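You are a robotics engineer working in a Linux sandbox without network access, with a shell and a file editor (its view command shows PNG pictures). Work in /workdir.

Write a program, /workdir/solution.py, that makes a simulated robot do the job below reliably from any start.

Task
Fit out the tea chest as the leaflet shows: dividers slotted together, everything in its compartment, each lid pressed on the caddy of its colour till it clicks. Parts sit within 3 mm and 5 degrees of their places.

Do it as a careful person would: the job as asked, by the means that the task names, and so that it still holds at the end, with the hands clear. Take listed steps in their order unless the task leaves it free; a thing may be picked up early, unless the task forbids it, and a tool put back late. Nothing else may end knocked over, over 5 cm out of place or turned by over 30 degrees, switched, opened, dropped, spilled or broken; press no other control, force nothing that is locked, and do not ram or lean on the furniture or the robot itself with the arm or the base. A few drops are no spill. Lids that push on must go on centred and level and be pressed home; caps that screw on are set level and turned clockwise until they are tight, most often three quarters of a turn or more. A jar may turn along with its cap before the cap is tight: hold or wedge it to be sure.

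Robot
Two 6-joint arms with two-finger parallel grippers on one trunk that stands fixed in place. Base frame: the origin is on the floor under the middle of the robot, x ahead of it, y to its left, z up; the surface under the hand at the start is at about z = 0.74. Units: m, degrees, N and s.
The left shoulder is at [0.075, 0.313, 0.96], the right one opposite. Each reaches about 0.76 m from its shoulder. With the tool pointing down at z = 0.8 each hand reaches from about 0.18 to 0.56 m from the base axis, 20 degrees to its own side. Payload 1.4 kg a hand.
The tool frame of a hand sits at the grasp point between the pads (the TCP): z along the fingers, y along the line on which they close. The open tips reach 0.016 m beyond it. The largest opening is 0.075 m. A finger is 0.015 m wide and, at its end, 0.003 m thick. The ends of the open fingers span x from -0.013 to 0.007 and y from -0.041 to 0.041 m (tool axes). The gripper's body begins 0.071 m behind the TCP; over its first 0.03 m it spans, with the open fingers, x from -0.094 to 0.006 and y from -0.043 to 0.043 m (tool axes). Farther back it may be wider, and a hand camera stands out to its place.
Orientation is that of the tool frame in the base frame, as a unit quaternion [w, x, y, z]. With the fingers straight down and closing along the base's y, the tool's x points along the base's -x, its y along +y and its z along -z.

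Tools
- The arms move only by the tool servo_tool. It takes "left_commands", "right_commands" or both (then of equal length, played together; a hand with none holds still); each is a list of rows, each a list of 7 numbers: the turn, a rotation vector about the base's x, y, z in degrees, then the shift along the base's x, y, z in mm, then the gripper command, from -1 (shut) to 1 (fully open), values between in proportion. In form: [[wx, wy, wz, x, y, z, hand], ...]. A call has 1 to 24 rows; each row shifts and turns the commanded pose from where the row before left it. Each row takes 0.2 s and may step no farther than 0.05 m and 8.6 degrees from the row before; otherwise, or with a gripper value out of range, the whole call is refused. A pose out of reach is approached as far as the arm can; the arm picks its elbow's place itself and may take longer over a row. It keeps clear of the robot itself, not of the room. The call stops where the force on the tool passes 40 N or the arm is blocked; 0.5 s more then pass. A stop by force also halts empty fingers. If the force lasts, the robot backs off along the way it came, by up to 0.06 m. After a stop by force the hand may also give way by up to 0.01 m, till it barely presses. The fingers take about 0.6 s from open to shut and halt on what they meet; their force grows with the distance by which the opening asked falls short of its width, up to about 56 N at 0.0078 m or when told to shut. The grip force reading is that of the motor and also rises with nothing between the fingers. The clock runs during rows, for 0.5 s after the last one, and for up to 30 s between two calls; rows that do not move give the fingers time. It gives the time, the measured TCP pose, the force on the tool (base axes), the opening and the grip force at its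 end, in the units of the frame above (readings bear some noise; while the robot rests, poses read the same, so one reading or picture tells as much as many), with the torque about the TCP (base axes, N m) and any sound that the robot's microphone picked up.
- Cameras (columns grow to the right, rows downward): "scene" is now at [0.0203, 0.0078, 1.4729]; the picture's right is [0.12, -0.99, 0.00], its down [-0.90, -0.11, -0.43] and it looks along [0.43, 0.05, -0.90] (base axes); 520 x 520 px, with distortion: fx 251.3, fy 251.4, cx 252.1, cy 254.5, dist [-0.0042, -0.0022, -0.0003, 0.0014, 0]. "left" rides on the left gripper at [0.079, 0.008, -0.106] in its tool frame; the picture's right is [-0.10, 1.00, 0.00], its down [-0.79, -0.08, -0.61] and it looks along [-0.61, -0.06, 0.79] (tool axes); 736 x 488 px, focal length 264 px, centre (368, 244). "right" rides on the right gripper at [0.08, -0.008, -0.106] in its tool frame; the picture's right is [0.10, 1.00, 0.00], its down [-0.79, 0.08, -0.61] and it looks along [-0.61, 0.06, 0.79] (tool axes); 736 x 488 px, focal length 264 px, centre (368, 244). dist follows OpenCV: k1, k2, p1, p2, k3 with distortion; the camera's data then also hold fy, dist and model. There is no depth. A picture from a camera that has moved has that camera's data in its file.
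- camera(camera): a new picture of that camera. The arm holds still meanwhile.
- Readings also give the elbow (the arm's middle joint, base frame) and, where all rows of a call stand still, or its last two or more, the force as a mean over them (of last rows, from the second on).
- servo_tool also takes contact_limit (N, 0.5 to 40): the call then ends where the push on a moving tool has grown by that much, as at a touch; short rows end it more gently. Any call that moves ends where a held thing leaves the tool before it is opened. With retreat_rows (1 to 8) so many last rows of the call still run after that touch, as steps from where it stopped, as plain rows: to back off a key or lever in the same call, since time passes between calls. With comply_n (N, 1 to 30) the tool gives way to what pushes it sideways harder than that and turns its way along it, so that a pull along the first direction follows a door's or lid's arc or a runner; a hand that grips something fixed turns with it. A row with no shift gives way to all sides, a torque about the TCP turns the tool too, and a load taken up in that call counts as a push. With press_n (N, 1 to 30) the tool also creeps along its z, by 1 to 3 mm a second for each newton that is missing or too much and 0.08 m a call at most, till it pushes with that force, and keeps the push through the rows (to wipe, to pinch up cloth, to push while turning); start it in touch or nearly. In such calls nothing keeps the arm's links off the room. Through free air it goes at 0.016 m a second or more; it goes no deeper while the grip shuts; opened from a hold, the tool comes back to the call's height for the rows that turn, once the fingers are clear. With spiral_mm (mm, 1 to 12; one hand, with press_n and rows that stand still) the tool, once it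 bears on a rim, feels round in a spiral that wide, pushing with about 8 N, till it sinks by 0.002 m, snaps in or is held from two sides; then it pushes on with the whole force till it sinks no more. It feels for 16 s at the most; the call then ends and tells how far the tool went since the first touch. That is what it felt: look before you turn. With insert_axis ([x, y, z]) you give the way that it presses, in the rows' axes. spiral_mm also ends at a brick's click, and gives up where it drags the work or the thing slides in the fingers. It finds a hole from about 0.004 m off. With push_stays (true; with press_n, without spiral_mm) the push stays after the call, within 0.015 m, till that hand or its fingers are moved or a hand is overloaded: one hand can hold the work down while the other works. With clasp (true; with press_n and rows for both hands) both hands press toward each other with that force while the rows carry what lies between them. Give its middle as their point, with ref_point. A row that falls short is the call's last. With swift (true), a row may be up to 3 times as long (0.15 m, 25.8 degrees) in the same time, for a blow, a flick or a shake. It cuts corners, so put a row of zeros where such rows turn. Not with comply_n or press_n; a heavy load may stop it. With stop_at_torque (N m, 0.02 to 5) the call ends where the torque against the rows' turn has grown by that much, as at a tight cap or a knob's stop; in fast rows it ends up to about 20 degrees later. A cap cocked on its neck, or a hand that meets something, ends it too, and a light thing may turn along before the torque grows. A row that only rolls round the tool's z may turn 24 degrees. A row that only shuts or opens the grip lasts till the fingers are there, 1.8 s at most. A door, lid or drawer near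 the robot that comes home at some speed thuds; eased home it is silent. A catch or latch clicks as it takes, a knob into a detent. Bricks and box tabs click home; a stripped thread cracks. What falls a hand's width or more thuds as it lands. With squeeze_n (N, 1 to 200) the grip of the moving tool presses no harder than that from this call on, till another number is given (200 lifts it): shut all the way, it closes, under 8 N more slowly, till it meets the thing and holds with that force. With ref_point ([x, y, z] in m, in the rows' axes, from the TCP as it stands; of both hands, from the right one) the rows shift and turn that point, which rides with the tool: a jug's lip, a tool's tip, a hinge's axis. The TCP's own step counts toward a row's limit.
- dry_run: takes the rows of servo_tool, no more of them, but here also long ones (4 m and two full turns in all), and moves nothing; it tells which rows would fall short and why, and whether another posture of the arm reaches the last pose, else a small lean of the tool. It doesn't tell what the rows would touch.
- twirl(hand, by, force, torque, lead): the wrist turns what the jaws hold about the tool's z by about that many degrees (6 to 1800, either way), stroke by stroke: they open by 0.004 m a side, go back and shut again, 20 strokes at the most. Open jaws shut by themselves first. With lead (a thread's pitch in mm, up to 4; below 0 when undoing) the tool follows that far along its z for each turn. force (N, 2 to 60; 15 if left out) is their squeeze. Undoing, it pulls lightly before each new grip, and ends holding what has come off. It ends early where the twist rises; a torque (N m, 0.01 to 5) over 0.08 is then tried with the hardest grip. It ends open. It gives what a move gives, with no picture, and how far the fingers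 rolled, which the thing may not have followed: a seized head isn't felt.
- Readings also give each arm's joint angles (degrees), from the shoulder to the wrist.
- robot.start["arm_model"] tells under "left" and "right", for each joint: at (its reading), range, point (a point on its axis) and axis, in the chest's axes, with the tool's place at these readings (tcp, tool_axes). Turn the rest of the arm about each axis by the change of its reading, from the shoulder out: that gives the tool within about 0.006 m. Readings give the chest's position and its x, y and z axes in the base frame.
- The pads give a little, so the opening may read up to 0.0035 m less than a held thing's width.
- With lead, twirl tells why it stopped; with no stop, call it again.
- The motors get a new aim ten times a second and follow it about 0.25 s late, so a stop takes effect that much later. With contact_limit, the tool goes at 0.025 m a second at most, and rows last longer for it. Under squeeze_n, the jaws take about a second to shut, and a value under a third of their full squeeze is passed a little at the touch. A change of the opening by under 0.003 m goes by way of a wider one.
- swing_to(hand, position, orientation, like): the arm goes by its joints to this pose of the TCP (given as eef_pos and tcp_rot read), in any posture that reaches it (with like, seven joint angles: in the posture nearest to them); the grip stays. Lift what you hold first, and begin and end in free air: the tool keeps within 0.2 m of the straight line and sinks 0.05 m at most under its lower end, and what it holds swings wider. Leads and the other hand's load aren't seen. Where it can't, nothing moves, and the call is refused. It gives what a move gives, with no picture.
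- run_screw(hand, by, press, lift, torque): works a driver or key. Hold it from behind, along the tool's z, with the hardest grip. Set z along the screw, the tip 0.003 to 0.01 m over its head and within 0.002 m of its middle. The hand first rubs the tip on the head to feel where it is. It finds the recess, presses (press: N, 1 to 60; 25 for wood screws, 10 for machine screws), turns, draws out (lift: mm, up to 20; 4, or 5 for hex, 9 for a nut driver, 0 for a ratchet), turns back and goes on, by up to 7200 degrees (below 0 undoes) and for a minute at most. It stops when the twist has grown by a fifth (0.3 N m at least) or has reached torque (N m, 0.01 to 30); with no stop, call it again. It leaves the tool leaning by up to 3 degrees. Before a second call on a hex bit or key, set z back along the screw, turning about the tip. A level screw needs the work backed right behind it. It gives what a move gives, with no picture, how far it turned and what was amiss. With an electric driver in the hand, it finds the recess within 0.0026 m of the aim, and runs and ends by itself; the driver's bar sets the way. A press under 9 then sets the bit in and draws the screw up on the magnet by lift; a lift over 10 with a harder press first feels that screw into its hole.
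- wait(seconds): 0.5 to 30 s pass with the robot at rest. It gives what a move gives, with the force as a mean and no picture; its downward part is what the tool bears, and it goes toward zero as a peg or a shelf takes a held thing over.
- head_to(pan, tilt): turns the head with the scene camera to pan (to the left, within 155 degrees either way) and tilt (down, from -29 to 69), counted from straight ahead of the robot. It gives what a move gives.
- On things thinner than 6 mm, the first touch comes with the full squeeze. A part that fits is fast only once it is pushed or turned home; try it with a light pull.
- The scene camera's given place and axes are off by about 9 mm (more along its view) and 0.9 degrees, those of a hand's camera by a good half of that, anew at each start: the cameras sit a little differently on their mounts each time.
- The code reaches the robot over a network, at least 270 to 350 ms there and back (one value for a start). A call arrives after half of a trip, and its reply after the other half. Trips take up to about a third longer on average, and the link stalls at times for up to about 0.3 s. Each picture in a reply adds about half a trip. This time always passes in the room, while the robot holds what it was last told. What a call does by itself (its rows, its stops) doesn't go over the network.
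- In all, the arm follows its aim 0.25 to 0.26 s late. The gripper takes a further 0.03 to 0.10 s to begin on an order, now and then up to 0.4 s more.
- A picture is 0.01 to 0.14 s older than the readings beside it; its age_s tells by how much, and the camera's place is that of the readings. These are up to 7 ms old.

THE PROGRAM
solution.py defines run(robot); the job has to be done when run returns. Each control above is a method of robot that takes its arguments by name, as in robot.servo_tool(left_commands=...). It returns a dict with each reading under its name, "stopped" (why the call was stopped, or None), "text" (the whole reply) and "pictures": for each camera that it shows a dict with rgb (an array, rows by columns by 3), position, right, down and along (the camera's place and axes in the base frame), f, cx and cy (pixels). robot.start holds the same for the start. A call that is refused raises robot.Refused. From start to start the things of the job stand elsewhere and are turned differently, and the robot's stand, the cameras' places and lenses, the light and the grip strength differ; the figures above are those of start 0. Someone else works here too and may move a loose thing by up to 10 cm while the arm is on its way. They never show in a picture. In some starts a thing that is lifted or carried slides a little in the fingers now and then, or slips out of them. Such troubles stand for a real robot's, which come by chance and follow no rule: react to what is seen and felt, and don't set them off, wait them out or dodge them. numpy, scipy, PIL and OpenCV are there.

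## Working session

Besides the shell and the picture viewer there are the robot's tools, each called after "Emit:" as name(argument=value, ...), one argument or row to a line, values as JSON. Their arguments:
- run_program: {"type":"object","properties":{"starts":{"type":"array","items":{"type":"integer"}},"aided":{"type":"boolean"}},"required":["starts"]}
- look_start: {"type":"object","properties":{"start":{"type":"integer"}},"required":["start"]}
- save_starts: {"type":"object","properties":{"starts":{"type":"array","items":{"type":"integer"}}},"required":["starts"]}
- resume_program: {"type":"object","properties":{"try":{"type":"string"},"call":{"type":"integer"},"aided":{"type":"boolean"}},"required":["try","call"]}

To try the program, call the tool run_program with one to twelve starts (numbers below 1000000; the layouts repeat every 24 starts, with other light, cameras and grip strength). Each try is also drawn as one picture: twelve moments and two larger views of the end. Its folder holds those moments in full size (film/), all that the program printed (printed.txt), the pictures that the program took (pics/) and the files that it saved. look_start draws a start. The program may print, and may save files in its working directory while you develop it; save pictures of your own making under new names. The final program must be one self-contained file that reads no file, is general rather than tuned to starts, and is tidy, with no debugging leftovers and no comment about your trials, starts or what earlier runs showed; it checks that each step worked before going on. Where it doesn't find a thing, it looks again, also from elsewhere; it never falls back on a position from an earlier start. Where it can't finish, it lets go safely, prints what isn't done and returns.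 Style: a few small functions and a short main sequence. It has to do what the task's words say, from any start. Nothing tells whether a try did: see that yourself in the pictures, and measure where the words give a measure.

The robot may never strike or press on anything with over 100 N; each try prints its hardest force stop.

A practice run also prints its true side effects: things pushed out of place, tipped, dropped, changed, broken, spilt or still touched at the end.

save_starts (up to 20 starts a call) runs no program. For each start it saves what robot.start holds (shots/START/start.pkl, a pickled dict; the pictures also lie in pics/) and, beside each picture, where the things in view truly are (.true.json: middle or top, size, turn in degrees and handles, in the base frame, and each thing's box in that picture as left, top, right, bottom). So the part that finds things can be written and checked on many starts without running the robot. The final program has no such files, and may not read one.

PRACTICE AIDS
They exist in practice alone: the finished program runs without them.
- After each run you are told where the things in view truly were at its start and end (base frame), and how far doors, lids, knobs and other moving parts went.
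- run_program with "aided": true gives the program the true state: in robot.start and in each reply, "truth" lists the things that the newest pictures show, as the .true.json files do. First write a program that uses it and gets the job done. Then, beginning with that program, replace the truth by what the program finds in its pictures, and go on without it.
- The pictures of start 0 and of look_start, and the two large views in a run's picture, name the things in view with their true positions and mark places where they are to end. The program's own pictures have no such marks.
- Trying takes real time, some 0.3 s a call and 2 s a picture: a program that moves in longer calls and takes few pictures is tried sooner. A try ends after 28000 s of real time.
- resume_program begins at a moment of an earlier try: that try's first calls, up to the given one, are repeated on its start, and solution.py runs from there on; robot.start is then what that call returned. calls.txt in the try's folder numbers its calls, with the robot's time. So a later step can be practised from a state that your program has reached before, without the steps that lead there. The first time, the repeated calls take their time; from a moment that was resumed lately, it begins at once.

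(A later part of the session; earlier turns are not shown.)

```bash
cd /workdir; cat /tmp/t7all.txt | tail -60; ls; wc -l src/*.py
```

```text
008_start25 32s []
008_start29 52s ['blue lid [-3  4 10] 0/0']
008_start32 42s ['green lid [ 0 -5  9] 0/0', 'yellow lid [-2 -2  5] 13/0']
008_start39 31s []
008_start41 47s []
008_start43 18s []
009_start0 30s []
009_start2 24s []
009_start5 33s []
009_start6 69s ['**blue caddy missing', 'white jar [-431 -420   14] 9/0']
012_start0 19s []
012_start1 29s ['green lid [ 1 -1 14] 12/14']
012_start13 33s ['amber jar [-81  45   8] 0/0']
012_start2 22s []
012_start22 69s ['amber jar [ 0 10  5] 11/0']
012_start5 40s []
012_start6 39s []
012_start8 31s ['blue lid [-3 -4  4] 5/13']
019_start35 61s ['wood long divider [-23   0   0] 0/0', 'green lid [-7 -2  7] 11/11']
019_start36 27s ['wood long divider [14 -6  0] 0/0', 'wood short divider [18 -6 -1] 0/0', 'wood short divider [18 -7  0] 0/0', 'wood short divider [18 -6  0] 0/0', 'wood short divider [20 -6  0] 0/0', 'green caddy [  9 -10   1] 0/0', 'yellow caddy [ 10 -10  -1] 0/0', 'red caddy [  9 -10  -1] 0/0', 'blue caddy [10 -6  0] 0/0', 'purple caddy [12 -8 -3] 1/0', 'green lid [ 9 -6  8] 11/12', 'pink carto
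019_start37 34s ['wood long divider [12 -5  0] 0/0', 'wood short divider [12 -4  0] 0/0', 'wood short divider [12 -4  0] 0/0', 'wood short divider [12 -2  0] 0/0', 'wood short divider [12 -5  0] 0/0', 'green caddy [ 5 -6 -6] 0/0', 'green lid [ 5 -5  6] 0/0', 'pink carton [14 -4  1] 9/11', 'amber jar [15 -6 -1] 0/0', 'white jar [13 -6  4] 0/0', 'white jar [12 -1  0] 0/0', 'amber jar [14 -3 -1] 0/0'
019_start48 29s ['green caddy [-10   2  -1] 0/0', 'yellow caddy [-11   2  -2] 0/0', 'red caddy [-11   3  -1] 0/0', 'blue caddy [-10  -2   0] 0/0', 'purple caddy [-11   2  -1] 0/0', 'green lid [-13   1   5] 11/13']
019_start49 26s ['wood long divider [32 -2  0] 0/0', 'wood short divider [-11  -1  -1] 0/0', 'wood short divider [-11  -1   0] 0/0', 'wood short divider [-13  -2   0] 0/0', 'wood short divider [-12  -2  -1] 0/0', 'green caddy [-11  -4   0] 0/0', 'yellow caddy [-11  -5  -1] 0/0', 'red caddy [-11  -3  -2] 0/0', 'blue caddy [-11  -3  -3] 0/0', 'purple caddy [-11  -4  -4] 1/0', 'green lid [-11  -6   5
019_start51 47s []
019_start53 46s ['wood long divider [-10   2   0] 0/0', 'wood short divider [-10   0   0] 0/0', 'wood short divider [-9 -1 -1] 0/0', 'wood short divider [-10   0  -1] 0/0', 'green caddy [-10  -5   1] 0/0', 'yellow caddy [-8 -4  2] 0/0', 'blue caddy [-10  -6   1] 0/0', 'purple caddy [-12  -2  -2] 0/0', 'green lid [-8 -3  9] 0/0', 'yellow lid [-11  -3   7] 1/0', 'amber jar [-10   0  -1] 0/0', 'white
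019_start74 24s ['green lid [-6  0 12] 7/11', 'white jar [-8  4 -2] 0/0']
019_start76 22s ['wood short divider [ -8 -41   0] 0/0']
019_start82 37s ['green caddy [ 9 -2  0] 0/0', 'yellow caddy [ 9 -2 -3] 0/0', 'red caddy [ 9 -2  0] 0/0', 'purple caddy [ 9 -2  2] 0/0', 'green lid [ 9 -1  7] 0/0', 'pink carton [ 9  0 -1] 0/0', 'amber jar [10  1 -4] 0/0', 'white jar [ 9  1 -3] 0/0']
__pycache__
cal.py
cal2.py
cal3.py
cal4.py
cal5.py
cams.pkl
crop.py
data.py
dev.py
e1.py
e2.py
e3.py
e4.py
ed.py
ev.py
fit0.py
fit2.pkl
kin.py
lagdata.py
layouts.pkl
lg.sh
lib0.py
lids.pkl
m1.py
m2.py
m3.py
m_drag.py
m_rake.py
mk.sh
mksv.py
mock.py
mock2.py
old
pics
prof.py
rp.py
rq.py
runs
sh.py
sheet.py
shots
slips.py
solution.py
src
start0
t1.py
t2.py
t3.py
t4.py
t5.py
t6.py
t7.py
t7all.sh
t8.py
t9.py
ta.py
tb.py
tc.py
td.py
te.py
tf.py
tg.py
th.py
ti.py
tj.py
tk.py
tl.py
tl2.py
tm.py
tm2.py
tn.py
tn2.py
to.py
to2.py
to3.py
tp.py
tq.py
tr.py
ts.py
ts2.py
ts3.py
tt.py
tu.py
tv.py
tv2.py
tw.py
tx.py
v
zdev.py
  168 src/a_geometry.py
  180 src/b_shapes.py
  316 src/c_vision.py
  262 src/d_arm.py
  152 src/e_survey.py
  176 src/f_detect.py
  137 src/g_plan.py
  249 src/h_bench.py
  225 src/i_skills.py
  152 src/z_main.py
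 2017 total
```

```bash
cd /workdir; ls runs | tail -20; for r in runs/020_*; do echo == $r; cut -c1-170 $r/out.txt | tail -30; done
```

```text
016_start71
016_start76
017_start52
018_start47
018_start52
019_start35
019_start36
019_start37
019_start48
019_start49
019_start51
019_start53
019_start74
019_start76
019_start82
020_start28
020_start47
020_start52
020_start71
020_start76
== runs/020_start28
[80 p29 t213]   move right 33 miss [ -3.38  -1.16 -12.39   0.16   1.53   0.02] F [-1.7, 0.3, -0.1]
[81 p29 t214]     nudge [-1.86 -1.24 -8.35  0.15  0.96  0.04]
[82 p29 t215]     nudge [-0.77  0.74 -7.16  0.03  0.71 -0.08]
[83 p29 t216]     nudge [-0.64  1.71 -2.48 -0.04  0.14  0.35]
[85 p29 t219]   move right 3 miss [ 2.05 -0.89 12.72 -0.26 -1.31 -0.3 ] F [-3.6, 0.9, -0.4]
[86 p29 t220]     nudge [-0.37 -0.09  1.89  0.01 -0.18 -0.16]
[87 p29 t223]   move right 9 miss [ 1.4  -1.24 -2.54 -0.27 -0.46  0.26] F [3.8, -1.3, -2.7]
[87 p29 t223] LID (array([ 762.74, -361.7 ,  735.87,   -0.09,    0.15,   -1.03]), np.float64(705.4441489228568)) [('green caddy lid', [0.765, -0.364, 0.748])]
[88 p29 t226]   move right 10 miss [ 0.3   1.47 -1.87  0.2   0.71 -0.02] F [-0.1, 0.6, -1.6]
[90 p29 t234]   move right 28 miss [-1.13 -3.84  7.61 -0.41 -1.33  0.33] F [0.0, -1.3, 0.1]
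[91 p29 t235]     nudge [-0.88 -1.64  1.96 -0.53 -0.38  0.07]
[92 p29 t237]   lean right miss [ 2.94  1.9   2.43  0.23 -0.11 -0.05] F [-1.1, -1.2, 1.0] [-0.02, 0.01, -0.02]
[94 p29 t241]   move right 9 miss [ 3.72  4.55  5.5   0.81 -0.46 -0.05] F [-0.1, 0.0, -1.6]
[94 p29 t241] LID (array([ 762.74, -361.7 ,  735.87,   -0.09,    0.15,   -1.03]), np.float64(705.4441489228568)) [('green caddy lid', [0.763, -0.362, 0.748])]
[94 p29 t241] PLAN [('green lid', 'left', inf), ('green lid', 'right', 24.3)]
[95 p29 t247]   move right 22 miss [ 1.7  -3.12  3.32  0.02 -0.5  -0.46] F [-4.8, -0.3, 0.4]
[96 p30 t247]   sight green lid [-6.4  -2.45  1.62 -0.09  0.25  0.41] q 0.87 0.97 shown 0.93 [0.49 0.33 0.42 0.35 0.27 1.36]
[96 p30 t247] take green lid right 22.01 tilt 53.59 54.00 at [ 756.34 -364.15  737.49   -0.18    0.4    -0.62]
[97 p30 t250]   move right 7 miss [ 0.25  2.7   0.49  0.48 -0.39  0.11] F [-4.6, 0.2, 1.1]
[98 p31 t250]   sight green lid [-0.06 -2.57  0.42  0.06  0.09 -0.17] q 0.97 0.31 shown 0.92 [0.55 0.33 0.34 0.23 0.2  3.83]
[99 p31 t252]     nudge [ 2.03  1.1   0.02  0.   -0.33  0.08]
[100 p31 t253]   move right 3 miss [-2.05 -0.12 -5.71 -0.03  0.43  0.09] F [-10.1, 1.4, 1.8]
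[101 p31 t254]     nudge [-0.35 -0.43 -1.35 -0.02  0.18 -0.01]
[102 p31 t256] gripped green lid 47.40 [-0.15 -0.18 -1.75  0.07  0.44  0.06]
[102 p31 t256] destination False [332.8   -5.34 740.     0.    -0.    50.  ] tilt 53.57 margin 25.48
[104 p31 t264]   move right 28 miss [-1.9   0.31 -2.22 -0.29  0.26 -0.21] F [-0.9, 0.4, 1.5]
[105 p31 t266]   lean right miss [ 2.12  0.91  2.06 -0.08  0.06  0.29] F [-0.9, -2.0, 2.4] [0.01, 0.01, -0.05]
[107 p31 t270]   move right 10 miss [ 2.77 -0.35  1.19  0.14 -0.12  0.16] F [-0.6, 1.8, -1.3]
[108 p31 t275]   move right 17 miss [-4.08  0.61  0.37 -0.19  0.3  -0.17] F [0.5, 0.9, -0.1]
[108 p31 t275] real 425.64 cpu 49.38
== runs/020_start47
[78 p29 t203]     nudge [ 1.05  0.76 -1.6  -0.02  0.01  0.15]
[79 p29 t205]   move right 3 miss [-1.25  0.8  -3.67  0.02  0.17  0.07] F [-1.3, 0.0, 0.8]
[80 p29 t206]     nudge [-0.35  0.15 -3.49  0.02  0.1   0.07]
[81 p29 t207]     nudge [ 0.65 -0.17 -1.71  0.02  0.11 -0.02]
[82 p29 t210]   move right 9 miss [-0.58  3.49 -4.42  0.35  0.03  0.09] F [4.0, 1.0, -1.7]
[82 p29 t210] LID (array([ 745.36, -426.58,  736.52,   -0.11,    0.17,   -1.39]), np.float64(696.950018770827)) [('green caddy lid', [0.738, -0.428, 0.748])]
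[83 p29 t213]   move right 10 miss [-0.24 -0.88 -2.15 -0.28  0.47  0.22] F [2.6, -0.4, -1.3]
[85 p29 t220]   move right 28 miss [ 0.93 -1.97  7.41 -1.   -1.32  0.03] F [0.9, 0.8, 0.5]
[86 p29 t221]     nudge [-0.68 -1.68  1.83 -0.42 -0.43 -0.09]
[87 p29 t224]   lean right miss [ 1.32  1.26  2.79  0.69 -0.2  -0.07] F [-1.3, -3.9, -0.2] [0.01, -0.02, 0.06]
[89 p29 t228]   move right 9 miss [ 2.55  1.11  4.94  0.92 -0.39 -0.06] F [-0.2, 1.0, -0.7]
[89 p29 t228] LID (array([ 745.36, -426.58,  736.52,   -0.11,    0.17,   -1.39]), np.float64(696.950018770827)) [('green caddy lid', [0.736, -0.429, 0.748])]
[89 p29 t228] PLAN [('green lid', 'left', inf), ('green lid', 'right', 20.6)]
[90 p29 t234]   move right 23 miss [ 0.02 -3.95  0.31  0.09  0.08 -0.66] F [-18.2, 4.1, 0.9]
[91 p30 t234]   sight green lid [-0.93  3.42  0.32  0.24  0.27  2.37] q 0.84 0.98 shown 1.00 [0.47 0.34 0.4  0.33 0.27 1.44]
[91 p30 t234] take green lid right 20.29 tilt 53.54 54.00 at [ 744.43 -423.16  736.84    0.12    0.44    0.98]
[92 p30 t237]   move right 7 miss [-1.98  2.96 -2.23  0.04  0.14 -0.13] F [-2.8, 1.1, 1.0]
[93 p31 t237]   sight green lid [ 0.07  0.9   0.37 -0.09  0.02 -0.49] q 0.95 0.30 shown 0.88 [0.61 0.33 0.33 0.22 0.2  3.88]
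[94 p31 t239]     nudge [ 1.18  1.95 -0.78 -0.01 -0.48  0.63]
[95 p31 t241]   move right 3 miss [ 2.5   0.43  1.7  -0.07 -0.25  0.05] F [-6.3, 0.9, 1.4]
[96 p31 t242]     nudge [-0.43 -0.06 -2.96 -0.   -0.16 -0.03]
[97 p31 t243]     nudge [-0.43 -0.17 -2.96 -0.05 -0.16 -0.03]
[98 p31 t244]     nudge [0.36 0.1  0.75 0.15 0.48 0.06]
[99 p31 t246] gripped green lid 47.70 [1.09 0.03 0.57 0.11 0.23 0.08]
[99 p31 t246] destination False [393.74 -62.   740.    -0.     0.    40.  ] tilt 53.75 margin 27.56
[101 p31 t253]   move right 26 miss [-1.25 -0.49 -0.2  -0.15  0.15  0.6 ] F [0.8, -0.2, 1.3]
[102 p31 t255]   lean right miss [ 2.67  1.66  1.43  0.17 -0.12 -0.14] F [-1.9, -0.1, 2.0] [-0.02, -0.03, 0.01]
[104 p31 t259]   move right 9 miss [ 1.4  -0.08  0.01  0.18 -0.01 -0.42] F [1.1, 0.2, 1.5]
[105 p31 t264]   move right 16 miss [ 0.01 -1.43  2.1  -0.12 -0.15  0.09] F [0.4, 0.7, -1.2]
[105 p31 t264] real 411.52 cpu 42.87
== runs/020_start52
[102 p33 t262] gripped white jar 39.60 [ 0.37  0.86 -0.05 -0.01 -0.02 -0.14]
[102 p33 t262] destination True [ 794.73 -447.08  743.6    -0.     -0.     -9.81] tilt 69.99 margin 2.22
[104 p33 t270]   move right 30 miss [-5.14 -3.56 -9.26  0.62  1.42 -0.58] F [11.3, -1.8, -3.8]
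[105 p33 t271]     nudge [-0.4  -2.17 -1.78  0.09  0.07 -0.37]
[106 p33 t272]     nudge [ 0.14 -1.38  0.2  -0.02 -0.17 -0.02]
[107 p33 t273]   move right 3 miss [ 1.09  2.82 -0.6  -0.06 -0.01  0.24] F [-8.0, 0.8, 0.7]
[108 p33 t274]     nudge [ 1.16  1.83 -2.42 -0.   -0.27  0.33]
[109 p33 t275]     nudge [ 0.81  0.76 -1.91 -0.07 -0.26 -0.08]
[110 p33 t278]   move right 9 miss [-1.18 -3.15 -2.28 -0.58  0.08 -0.18] F [6.2, -2.7, -1.3]
[110 p33 t278] LID (array([ 763.66, -362.61,  736.69,   -0.15,    0.17,   14.23]), np.float64(706.4442958673573)) [('green caddy lid', [0.766, -0.366, 0.748])]
[111 p33 t281]   move right 10 miss [ 0.98  3.14 -3.9   0.44  0.53  0.01] F [1.3, -0.3, -2.2]
[114 p33 t289]   move right 24 miss [-0.55 -2.1  12.56  1.64  1.02 -0.01] F [0.3, -0.4, 0.2]
[115 p33 t290]     nudge [-1.41 -1.82  1.44 -0.25  0.68 -0.03]
[116 p33 t292]   lean right miss [ 1.61  1.47  2.88  0.15 -0.5  -0.31] F [-2.9, -1.1, 2.5] [-0.04, 0.07, 0.05]
[118 p33 t297]   move right 9 miss [ 2.82  1.9   4.2   0.76 -1.26 -0.01] F [-0.4, 0.3, -1.4]
[118 p33 t297] LID (array([ 763.66, -362.61,  736.69,   -0.15,    0.17,   14.23]), np.float64(706.4442958673573)) [('green caddy lid', [0.764, -0.363, 0.748])]
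[118 p33 t297] PLAN [('green lid', 'left', inf), ('green lid', 'right', 25.9)]
[119 p33 t302]   move right 18 miss [ 3.03 -3.15 -0.06 -0.19 -0.03 -0.07] F [-4.9, 0.8, -0.5]
[120 p34 t302]   sight green lid [-4.98 -4.18  0.43 -0.03  0.19  3.48] q 0.77 0.94 shown 0.85 [0.53 0.34 0.44 0.36 0.28 1.49]
[120 p34 t302] take green lid right 23.52 tilt 53.66 54.00 at [ 758.68 -366.79  737.12   -0.16    0.36   17.71]
[121 p34 t305]   move right 7 miss [ 0.04  0.89  1.5  -0.18 -0.33  0.06] F [-4.4, 0.7, 0.6]
[122 p35 t305]   sight green lid [-0.32 -0.73  1.07  0.04  0.29 -0.43] q 0.94 0.33 shown 0.93 [0.52 0.33 0.33 0.23 0.2  3.74]
[123 p35 t307]   move right 3 miss [-1.12  0.9  -1.4   0.13  0.56 -0.11] F [-3.3, 0.3, 0.2]
[124 p35 t308] gripped green lid 47.50 [-0.51  0.8  -2.61  0.19  0.56 -0.19]
[124 p35 t308] destination False [333.19  60.15 740.     0.     0.    50.  ] tilt 53.45 margin 37.99
[126 p35 t316]   move right 30 miss [-1.8   0.7  -2.8   0.12  0.01  0.18] F [-0.5, 0.2, 1.2]
[127 p35 t318]   lean right miss [ 2.97 -0.3   2.78 -0.03 -0.15 -0.33] F [-0.9, -0.2, 0.3] [-0.02, 0.1, 0.04]
[129 p35 t323]   move right 10 miss [ 1.99  0.12  3.09 -0.03 -0.14 -0.07] F [0.0, 0.6, -1.2]
[130 p35 t328]   move right 20 miss [ 0.11  0.72  0.24  0.04 -0.28 -0.13] F [0.3, 1.4, -0.9]
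[130 p35 t328] real 497.88 cpu 61.09
== runs/020_start71
[82 p29 t216]     nudge [ 0.29  1.82 -4.47 -0.18  0.28  0.13]
[83 p29 t217]     nudge [-0.22  2.03 -3.53 -0.19 -0.04  0.31]
[84 p29 t218]     nudge [ 0.88  0.54 -0.77 -0.15  0.12  0.06]
[85 p29 t220]   move right 3 miss [-0.41  0.53  0.36  0.07 -0.2  -0.07] F [-0.4, -0.3, -0.6]
[86 p29 t222]   move right 9 miss [-0.07  1.51 -0.55  0.07 -0.18 -0.16] F [4.3, -0.7, -1.1]
[86 p29 t222] LID (array([ 746.31, -427.54,  732.32,   -0.09,    0.06,    6.26]), np.float64(698.0645731861998)) [('green caddy lid', [0.736, -0.427, 0.748])]
[87 p29 t226]   move right 10 miss [-1.52 -2.99 -4.25 -0.07  0.72 -0.06] F [-1.4, 0.0, -1.5]
[89 p29 t233]   move right 27 miss [ 1.62 -3.3   7.59 -0.48 -0.77  0.01] F [0.5, 1.0, 0.4]
[90 p29 t234]     nudge [ 0.08 -3.11 -0.33 -0.65 -0.37  0.1 ]
[91 p29 t235]     nudge [ 0.02 -0.25 -0.04  0.14 -0.16  0.13]
[92 p29 t237]   lean right miss [ 1.21  1.97  2.69  0.65 -0.37 -0.13] F [0.1, 0.5, 0.9] [-0.06, 0.04, 0.04]
[94 p29 t242]   move right 10 miss [ 3.68  2.86  6.7   1.37 -0.72 -0.28] F [0.5, 0.1, -1.6]
[94 p29 t242] LID (array([ 746.31, -427.54,  732.32,   -0.09,    0.06,    6.26]), np.float64(698.0645731861998)) [('green caddy lid', [0.734, -0.429, 0.748])]
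[94 p29 t242] PLAN [('green lid', 'left', inf), ('green lid', 'right', 21.1)]
[95 p29 t248]   move right 23 miss [-2.52 -1.93  0.91  0.09 -0.05 -0.01] F [-3.1, 0.5, 1.0]
[96 p30 t248]   sight green lid [-3.09  6.99  4.31  0.26  0.82 -0.17] q 0.84 0.99 shown 0.83 [0.48 0.34 0.42 0.59 0.34 1.79]
[96 p30 t248] take green lid right 20.66 tilt 53.10 54.00 at [ 743.23 -420.55  736.63    0.21    0.87    6.09]
[97 p30 t251]   move right 7 miss [ 3.06  4.11  1.63 -0.29 -0.37  0.15] F [-0.7, 0.8, 1.6]
[98 p31 t251]   sight green lid [ 0.07 -0.3   0.07  0.04 -0.4  -0.39] q 0.96 0.41 shown 0.92 [0.49 0.33 0.33 0.22 0.19 3.75]
[99 p31 t253]     nudge [ 3.59  3.68 -0.18 -0.08  0.01  0.47]
[100 p31 t254]     nudge [ -4.21   1.02 -11.67   0.04   1.07  -0.05]
[101 p31 t255]     nudge [ 0.47 -0.06 -1.24 -0.02  0.1   0.11]
[102 p31 t257]   move right 3 miss [-0.17 -1.45  1.31  0.02 -0.05 -0.25] F [-2.1, 0.0, 0.3]
[103 p31 t259] gripped green lid 46.80 [ 0.76 -2.04  0.98 -0.06 -0.81 -0.25]
[103 p31 t259] destination False [394.49 -61.34 740.     0.    -0.    40.  ] tilt 54.81 margin 27.08
[105 p31 t266]   move right 26 miss [-1.13 -1.53  0.16 -0.02  0.08  0.27] F [0.3, -0.8, 1.2]
[106 p31 t268]   lean right miss [ 1.25  0.28  1.7   0.32 -0.09 -0.07] F [-1.1, -1.6, 2.1] [-0.02, 0.0, 0.02]
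[108 p31 t273]   move right 10 miss [ 2.54 -0.04  2.09  0.41 -0.21 -0.44] F [1.1, 0.4, -5.0]
[109 p31 t277]   move right 16 miss [-2.74  1.24  2.62 -0.12 -0.27  0.21] F [-0.3, 1.3, -1.9]
[109 p31 t277] real 438.17 cpu 54.60
== runs/020_start76
[72 p29 t192]   move right 3 miss [-0.06  0.45  0.5  -0.1  -0.33  0.17] F [-0.8, -0.9, 0.7]
[73 p29 t193] gripped white jar 39.80 [-0.02  0.81  0.59  0.06 -0.29  0.15]
[73 p29 t193] destination True [ 792.6  -444.19  745.45    0.     -0.     -9.61] tilt 70.29 margin 6.34
[75 p29 t202]   move right 33 miss [-3.64 -1.66 -9.24  0.33  1.8  -0.3 ] F [-5.1, 0.4, 1.2]
[76 p29 t203]     nudge [ 0.52 -1.86 -0.69  0.1   0.   -0.13]
[77 p29 t204]   move right 3 miss [-0.4   2.12 -1.75 -0.09  0.25  0.15] F [-3.0, 0.0, 0.4]
[78 p29 t205]     nudge [ 0.05  1.95 -2.47 -0.12  0.18  0.12]
[79 p29 t208]   move right 9 miss [-0.18 -0.65 -2.93 -0.18 -0.12  0.05] F [15.7, -1.5, -4.8]
[79 p29 t208] LID (array([ 761.24, -359.83,  738.48,   -0.06,    0.02,   -1.03]), np.float64(703.7854493554647)) [('green caddy lid', [0.764, -0.36, 0.748])]
[80 p29 t211]   move right 9 miss [ 0.36  0.44 -2.42  0.17  0.55 -0.18] F [-4.4, -0.2, -0.6]
[82 p29 t219]   move right 28 miss [ 0.47 -3.63  6.5  -0.09 -0.82  0.23] F [0.4, 0.0, -0.3]
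[83 p29 t220]     nudge [ 0.3  -3.02  1.1  -0.05  0.03 -0.1 ]
[84 p29 t222]   lean right miss [ 0.12  1.89  2.75  0.23 -0.22  0.17] F [0.0, -1.0, 0.7] [-0.01, 0.02, 0.05]
[86 p29 t227]   move right 10 miss [ 2.32  5.26  8.3   1.35 -1.06  0.18] F [0.2, 0.3, -2.4]
[86 p29 t227] LID (array([ 761.24, -359.83,  738.48,   -0.06,    0.02,   -1.03]), np.float64(703.7854493554647)) [('green caddy lid', [0.763, -0.359, 0.748])]
[86 p29 t227] PLAN [('green lid', 'left', inf), ('green lid', 'right', 22.7)]
[87 p29 t232]   move right 22 miss [ 0.69 -3.22  1.8  -0.26 -0.12 -0.16] F [-2.9, 0.8, -0.2]
[88 p30 t232]   sight green lid [-3.56 -1.17 -1.86  0.02  0.43  3.48] q 0.86 1.00 shown 0.79 [0.52 0.33 0.43 0.35 0.25 1.47]
[88 p30 t232] take green lid right 21.57 tilt 53.56 54.00 at [ 757.68 -361.    736.62   -0.04    0.45    2.45]
[89 p30 t236]   move right 7 miss [-0.65 -0.06 -0.23  0.29  0.11 -0.25] F [-11.6, 1.6, 2.7]
[90 p31 t236]   sight green lid [-0.77 -2.72  0.99  0.02  0.13 -0.32] q 0.97 0.48 shown 0.92 [0.49 0.33 0.33 0.22 0.2  3.77]
[91 p31 t238]   move right 3 miss [ 1.31  0.91  2.64 -0.25 -0.26  0.07] F [-3.7, 0.3, 1.9]
[92 p31 t239]     nudge [ 0.73 -0.08 -0.36 -0.15 -0.42  0.12]
[93 p31 t241] gripped green lid 47.60 [ 0.27 -0.14 -1.54 -0.14 -0.01  0.1 ]
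[93 p31 t241] destination False [332.56  -4.62 740.    -0.     0.    50.  ] tilt 54.02 margin 25.33
[95 p31 t248]   move right 28 miss [-1.97  0.04 -2.47 -0.23  0.17  0.33] F [-1.0, 0.4, 3.7]
[96 p31 t250]   lean right miss [ 3.22  1.69  2.28  0.23 -0.32 -0.52] F [-0.2, -0.3, 1.1] [-0.03, 0.03, 0.0]
[98 p31 t255]   move right 10 miss [ 3.49  1.14  2.24  0.36 -0.36 -0.33] F [1.3, 1.7, -1.5]
[99 p31 t259]   move right 17 miss [-2.69  0.04 -0.25  0.04 -0.03 -0.02] F [0.3, -0.2, 0.2]
[99 p31 t259] real 374.25 cpu 42.67
```

```bash
cd /workdir; cat src/a_geometry.py src/b_shapes.py
```

```text
"""Fits out the tea chest: dividers, caddies, lids, then the jars and the carton.

Lengths are in mm, angles in degrees, and a pose is a 4 x 4 matrix in the base frame.
The arms' readings are only roughly true, so each arm is first calibrated against the
chest, and every grasp and placement is then aimed from pictures of the hand cameras.
"""
import contextlib
import copy
import itertools

import cv2
import numpy as np
from scipy.optimize import least_squares
from scipy.spatial.transform import Rotation

cv2.setNumThreads(1)
X, Y, Z = 0, 1, 2
RANDOM = np.random.default_rng(1)


class Setback(Exception):
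    """A step did not work out and has to be planned anew."""


# ---------------------------------------------------------------- geometry

def shift(x=0., y=0., z=0.):
    poses = np.tile(np.eye(4), np.broadcast(x, y, z).shape + (1, 1))
    poses[..., X, 3], poses[..., Y, 3], poses[..., Z, 3] = x, y, z
    return poses


def turn(axis, angle):
    angle = np.radians(angle)
    a, b = (axis + 1) % 3, (axis + 2) % 3
    poses = np.tile(np.eye(4), angle.shape + (1, 1))
    poses[..., a, a] = poses[..., b, b] = np.cos(angle)
    poses[..., b, a], poses[..., a, b] = np.sin(angle), -np.sin(angle)
    return poses


def twist(vector):
    """The pose(s) of a shift and a rotation vector, given as six numbers."""
    vector = np.array(vector, float)
    poses = shift(*vector[..., :3].T)
    poses[..., :3, :3] = Rotation.from_rotvec(vector[..., 3:], degrees=True).as_matrix()
    return poses


def untwist(pose):
    rotation = Rotation.from_matrix(pose[..., :3, :3]).as_rotvec(degrees=True)
    return np.concatenate([pose[..., :3, 3], rotation], -1)


def inv(pose):
    return np.linalg.inv(pose)


def norm(vectors):
    return np.sqrt(np.einsum("...i,...i", vectors, vectors))


def unit(vectors):
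    return vectors / np.maximum(norm(vectors), 1e-9)[..., None]


def place_of(pose):
    return pose[..., :3, 3]


def rotate(pose, vectors):
    return vectors @ np.swapaxes(pose[..., :3, :3], -1, -2)


def apply(pose, points):
    """Points in the frame of one pose, or of each of many, as seen from outside."""
    return rotate(pose, points) + (pose[..., None, :3, 3] if pose.ndim > 2 else pose[:3, 3])


def step_between(a, b):
    """The shift and the rotation vector, in base axes, that lead from pose a to pose b."""
    return np.concatenate([place_of(b) - place_of(a), untwist(b @ inv(a))[..., 3:]], -1)


def stepped(pose, step):
    return shift(*(place_of(pose) + step[:3])) @ twist([0, 0, 0, *step[3:]]) \
        @ shift(*-place_of(pose)) @ pose


def heading_of(pose):
    return np.degrees(np.arctan2(pose[..., Y, X], pose[..., X, X]))


def lean_of(pose):
    return np.degrees(np.arccos(np.clip(pose[..., Z, Z], -1, 1)))


def grid(*axes):
    """All combinations of the values, as one flat array for each axis."""
    return [values.ravel() for values in np.meshgrid(*axes, indexing="ij")]


def pointing(heading, tilt):
    """The tool's attitude with the fingers tilted from straight down toward a heading."""
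    return turn(Z, heading) @ turn(Y, 180. - np.asarray(tilt))


# ---------------------------------------------------------------- kinematics

LOWEST = np.array([-148., -88, 2, -88, 2, -118])
HIGHEST = np.array([173., 118, 175, 88, 178, 118])
UPPER_ARM, FOREARM, WRIST = 264., np.hypot(60, 245), 74.
ELBOW_BEND = np.degrees(np.arctan2(60, 245))
HAND = (44., 0., 166.3)


def shoulder(side):
    return np.array([60., 300. * side, 960.])


def elbow(side, joints):
    q = np.moveaxis(joints, -1, 0)
    return (shift(*shoulder(side)) @ turn(Z, -side * q[0]) @ shift(x=20)
            @ turn(Y, q[1]) @ shift(z=UPPER_ARM) @ turn(Y, q[2]))


def forward(side, joints):
    q = np.moveaxis(joints, -1, 0)
    return (elbow(side, joints) @ shift(-60, 0, 245) @ turn(Y, q[3]) @ shift(z=WRIST)
            @ turn(X, -side * q[4]) @ turn(Y, q[5]) @ turn(X, 90. * side) @ shift(*HAND))


def skeleton(side, joints):
    """Points inside the forearm and the hand."""
    forearm = np.array([(0., 0, 0)] + [(-60, 0, z) for z in (60, 120, 180, 245)])
    hand = np.array([(-44., 0, -210), (-44, 0, -166), (-44, 0, -125), (60, 0, -112),
                     (-60, 0, -80), (-20, 0, -70), (-5, 0, -15)])
    return np.concatenate([apply(elbow(side, joints), forearm), apply(forward(side, joints), hand)], -2)


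def arm_gap(side, joints, other_joints):
    """How near an arm comes to the other one, in each of its postures."""
    return norm(skeleton(side, joints)[..., None, :] - skeleton(-side, other_joints)).min((-1, -2))


def inverse(side, tool):
    """Joint angles for the tool pose(s), and by how many mm the arm could stretch farther."""
    wrist = place_of(tool @ inv(shift(*HAND))) - shoulder(side)
    bearing = np.degrees(np.arctan2(wrist[..., Y], wrist[..., X]))
    m = turn(Z, -bearing) @ tool @ turn(X, -90. * side)
    pitch = np.arctan2(-side * m[..., 0, 1], -side * m[..., 2, 1]) % (2 * np.pi)
    swing = np.arccos(np.clip(m[..., 1, 1], -1, 1))
    roll = np.arctan2(-side * m[..., 1, 0], side * m[..., 1, 2])
    out = norm(wrist[..., :2]) - 20 - WRIST * np.sin(pitch)
    up = wrist[..., Z] - WRIST * np.cos(pitch)
    span = np.hypot(out, up)
    cosine = (span ** 2 - UPPER_ARM ** 2 - FOREARM ** 2) / (2 * UPPER_ARM * FOREARM)
    bend = np.arccos(np.clip(cosine, -1, 1))
    lift = np.arctan2(out, up) - np.arctan2(FOREARM * np.sin(bend),
                                            UPPER_ARM + FOREARM * np.cos(bend))
    bend += np.radians(ELBOW_BEND)
    rest = np.degrees([lift, bend, pitch - lift - bend, swing, roll])
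    return np.stack([-side * bearing, *rest], -1), UPPER_ARM + FOREARM - span


def jacobian(side, joints):
    """The tool's shift and turn for one degree of each joint, as columns."""
    return step_between(forward(side, joints), forward(side, joints + .01 * np.eye(6))).T / .01


# ---------------------------------------------------------------- shapes

# Colours as hue, its spread, and the ranges of saturation and of brightness (table = 1).
COLOURS = {
    "brown": (25, 9, (.17, .8), (.04, .85)), "wood": (44, 6, (.35, 1.15), (.15, 1.6)),
    "green": (136, 22, (.3, 9), (.08, 9)), "yellow": (55, 7, (.85, 9), (.15, 9)),
    "red": (4, 9, (.55, 9), (.15, 9)), "blue": (211, 16, (.35, 9), (.08, 9)),
    "purple": (280, 18, (.25, 9), (.08, 9)), "pink": (-24, 13, (.2, .75), (.2, 9)),
    "amber": (41, 7, (.95, 9), (.15, 9)), "dark": (0, 999, (-1, .6), (-1, .33)),
    "white": (0, 999, (-1, .2), (.4, 9)), "honey": (39, 6, (.5, 9), (.15, 9)),
    "grey": (0, 999, (-1, .45), (-1, .52)),
}
EDGE_STEP = 3.
CIRCLE = turn(Z, np.arange(0, 360, 8))[:, :3, X]


def samples(points, along, outward, colour):
    """Edge samples as rows: point, direction, the side facing out, and the colour inside."""
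    rows = np.empty((len(points), 10))
    rows[:, :3], rows[:, 3:6], rows[:, 6:9] = points, along, outward
    rows[:, 9] = list(COLOURS).index(colour) if colour else -1
    return [rows]


def line(start, end, outward, colour=None, step=EDGE_STEP):
    span = np.subtract(end, start)
    count = int(np.clip(norm(span) / step, 2, 50))
    return samples(start + np.outer((np.arange(count) + .5) / count, span), unit(span), outward, colour)


def box_edges(eye, low, high, colour):
    """The edges of a box that show from the eye; those of its outline bear its colour."""
    corners, edges = np.array([low, high], float), []
    for along, i, j in itertools.product(range(3), (0, 1), (0, 1)):
        a, b = (along + 1) % 3, (along + 2) % 3
        ends, outward = corners.copy(), np.zeros(3)
        ends[:, a], ends[:, b] = corners[i, a], corners[j, b]
        outward[a], outward[b] = 2 * i - 1, 2 * j - 1
        ray = eye - ends.mean(0)
        widths = (ray * outward)[[a, b]] * (corners[1] - corners[0])[[b, a]] / (ray @ ray)
        if widths.min() > .012:
            edges += line(*ends, outward, step=2 * EDGE_STEP)
        elif widths.max() > 0 > widths.min():
            edges += line(*ends, outward, colour)
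    return edges


def rim_edges(eye, radius, height, up, colour, cap=None, flat=True):
    """The circle that ends a cylinder at its top (up = 1) or foot; if flat, an end face shows."""
    points, along = CIRCLE * radius + [0, 0, height], np.cross([0, 0, 1], CIRCLE)
    near = np.sum((eye - points) * CIRCLE, 1) > 0
    if not flat or (eye[Z] - height) * up <= 0:
        return samples(points[near], along[near], (0, 0, up), colour)
    return (samples(points[near], along[near], CIRCLE[near], None if cap == colour else cap)
            + samples(points[~near], along[~near], CIRCLE[~near], cap))


def wall_edges(eye, radius, low, high, colour):
    """The two straight outlines of a cylinder."""
    if norm(eye[:2]) < 1.2 * radius:
        return []
    edges, spread = [], np.arccos(radius / norm(eye[:2]))
    for angle in np.arctan2(eye[Y], eye[X]) + np.array([spread, -spread]):
        radial = np.array([np.cos(angle), np.sin(angle), 0])
        edges += line(radial * radius + [0, 0, low], radial * radius + [0, 0, high], radial, colour)
    return edges


def chest_edges(eye, colour):
    edges = box_edges(eye, (-64.85, -149, 0), (64.85, 149, 45.2), colour)
    if -65 - eye[X] > .25 * norm(eye) ** 2 / 200:
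        corners = np.array([(-65.6, y, z) for y, z in ((-40, 11.6), (40, 11.6), (40, 34.7), (-40, 34.7))])
        for start, end in zip(corners, np.roll(corners, 1, 0)):
            edges += line(start, end, (start + end) / 2 - corners.mean(0), "wood")
    return edges


def long_edges(eye, colour):
    return box_edges(eye, (-141.5, -2, 0), (141.5, 2, 38), colour)


def short_edges(eye, colour):
    return box_edges(eye, (-57.5, -2, 0), (57.5, 2, 38), colour)


def carton_edges(eye, colour):
    return box_edges(eye, (-23.3, -23.3, 0), (23.3, 23.3, 57.8), colour)


def lid_edges(eye, colour):
    return (wall_edges(eye, 23.75, 0, 15, colour) + rim_edges(eye, 23.7, -.6, -1, colour, colour)
            + rim_edges(eye, 23.15, 15.3, 1, colour, colour))


def tin_edges(eye, colour):
    """A caddy's body, with the label round its waist."""
    return (rim_edges(eye, 22.9, 1.2, -1, colour) + wall_edges(eye, 23, 1, 10, colour)
            + rim_edges(eye, 23, 11.65, 1, colour, flat=False) + wall_edges(eye, 23, 12, 33, None)
            + rim_edges(eye, 23, 33.45, -1, colour, flat=False) + wall_edges(eye, 23, 34, 48, colour))


def caddy_edges(eye, colour):
    return (tin_edges(eye, colour) + rim_edges(eye, 23, 48.8, 1, colour, flat=False)
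            + wall_edges(eye, 21.5, 50, 58, None) + rim_edges(eye, 19.65, 59.5, 1, None, "dark"))


def closed_caddy_edges(eye, colour):
    return (tin_edges(eye, colour) + wall_edges(eye, 23.75, 50, 65, colour)
            + rim_edges(eye, 23.15, 65.3, 1, colour, colour))


def jar_edges(eye, colour):
    body, cap, top, label, radius, crown = colour, colour, colour, [], 20.35, (19.85, 57.1)
    if colour == "amber":
        body, cap, top, radius, crown = "honey", "dark", "grey", 20, (19.35, 57.4)
        label = rim_edges(eye, 21.2, 11.9, 1, body, flat=False) + rim_edges(eye, 21.2, 30.2, -1, body, flat=False)
    return (rim_edges(eye, 21, 1.2, -1, body, body) + wall_edges(eye, 21.2, 1, 11, body) + label
            + wall_edges(eye, 21.2, 12, 30, None) + wall_edges(eye, 21.2, 31, 41, body)
            + rim_edges(eye, radius, 45.3, -1, cap, flat=False) + wall_edges(eye, radius, 46, 56, cap)
            + rim_edges(eye, *crown, 1, top, top))


# Each kind's edges, its size, and whether it is round. Its origin is the middle of its foot.
KINDS = {
    "chest": (chest_edges, (130, 298, 45), False),
    "long divider": (long_edges, (283, 4, 38), False),
    "short divider": (short_edges, (115, 4, 38), False),
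    "carton": (carton_edges, (47, 47, 58), False),
    "caddy": (caddy_edges, (46, 46, 60), True),
    "lid": (lid_edges, (48, 48, 16), True),
    "closed caddy": (closed_caddy_edges, (48, 48, 66), True),
    "jar": (jar_edges, (42, 42, 58), True),
}

# A finger's cross-sections: place along the tool's z, back edge along x, thickness.
FINGER = np.array([(16, -3, 2.9), (0, -17, 5.7), (-10.6, -28, 7.6), (-36, -53, 18.3),
                   (-46.5, -71, 22.6), (-58, -94, 23.5), (-70, -94, 24)])
FINGER_FRONT = 6.9
FULL_OPENING = 75.


def finger_sections(opening):
    """The corners of both fingers' cross-sections, as [finger, section, corner, xyz]."""
    return np.array([[[(x, side * (opening / 2 + y), z)
                       for x in (FINGER_FRONT, back) for y in (0, thickness)]
                      for z, back, thickness in FINGER] for side in (-1, 1)])


def finger_edges(opening):
    """The fingers' outlines as their own camera sees them."""
    edges = []
    for side, finger in zip((-1, 1), finger_sections(opening)):
        edges += line(finger[0, 1], finger[2, 1], (0, side, 0), "dark", 2)
        edges += line(finger[2, 1], finger[4, 1], (0, side, 0), "dark")
        edges += line((-14.5, side * opening / 2, 3), (-46, side * (opening / 2 + 2.2), -28),
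                      (0, -side, 0), "dark")
    return edges


def hand_points(opening):
    """Points on the fingers, the gripper's body, the wrist and the camera, in the tool frame."""
    sections = finger_sections(opening)
    tips = [sections[:, 0] + share * (sections[:, 1] - sections[:, 0]) for share in (.3, .6)]
    sections = np.concatenate([np.stack(tips, 1), sections, (sections[:, 2:3] + sections[:, 3:4]) / 2], 1)
    middles = (sections[:, :, :2] + sections[:, :, 2:]) / 2
    body = grid((-94, -44, 7), (-44, 0, 44), (-71, -100))
    wrist = grid((-76, -12), (-32, 32), (-150, -200))
    camera = grid([66], (-22, 22), (-98, -128)), grid([94], (-22, 0, 22), (-98, -113, -128))
    return np.vstack([sections.reshape(-1, 3), middles.reshape(-1, 3), *map(np.transpose, (body, wrist, *camera))])


def hand_solids(tool, opening):
    """Boxes that hold a hand, to tell what it hides and where another hand cannot go."""
    boxes = [((-44, 0, -86), (51, 45, 17)), ((-44, 0, -170), (34, 34, 70)), ((45, 0, -116), (50, 22, 18))]
    for (tip, _, _), (root, back, thickness) in zip(FINGER[:-1], FINGER[1:]):
        boxes += [(((FINGER_FRONT + back) / 2, side * (opening + thickness) / 2, (tip + root) / 2),
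                   ((FINGER_FRONT - back) / 2, thickness / 2, (tip - root) / 2)) for side in (-1, 1)]
    return [(tool @ shift(*at), np.array(half), False) for at, half in boxes]
```

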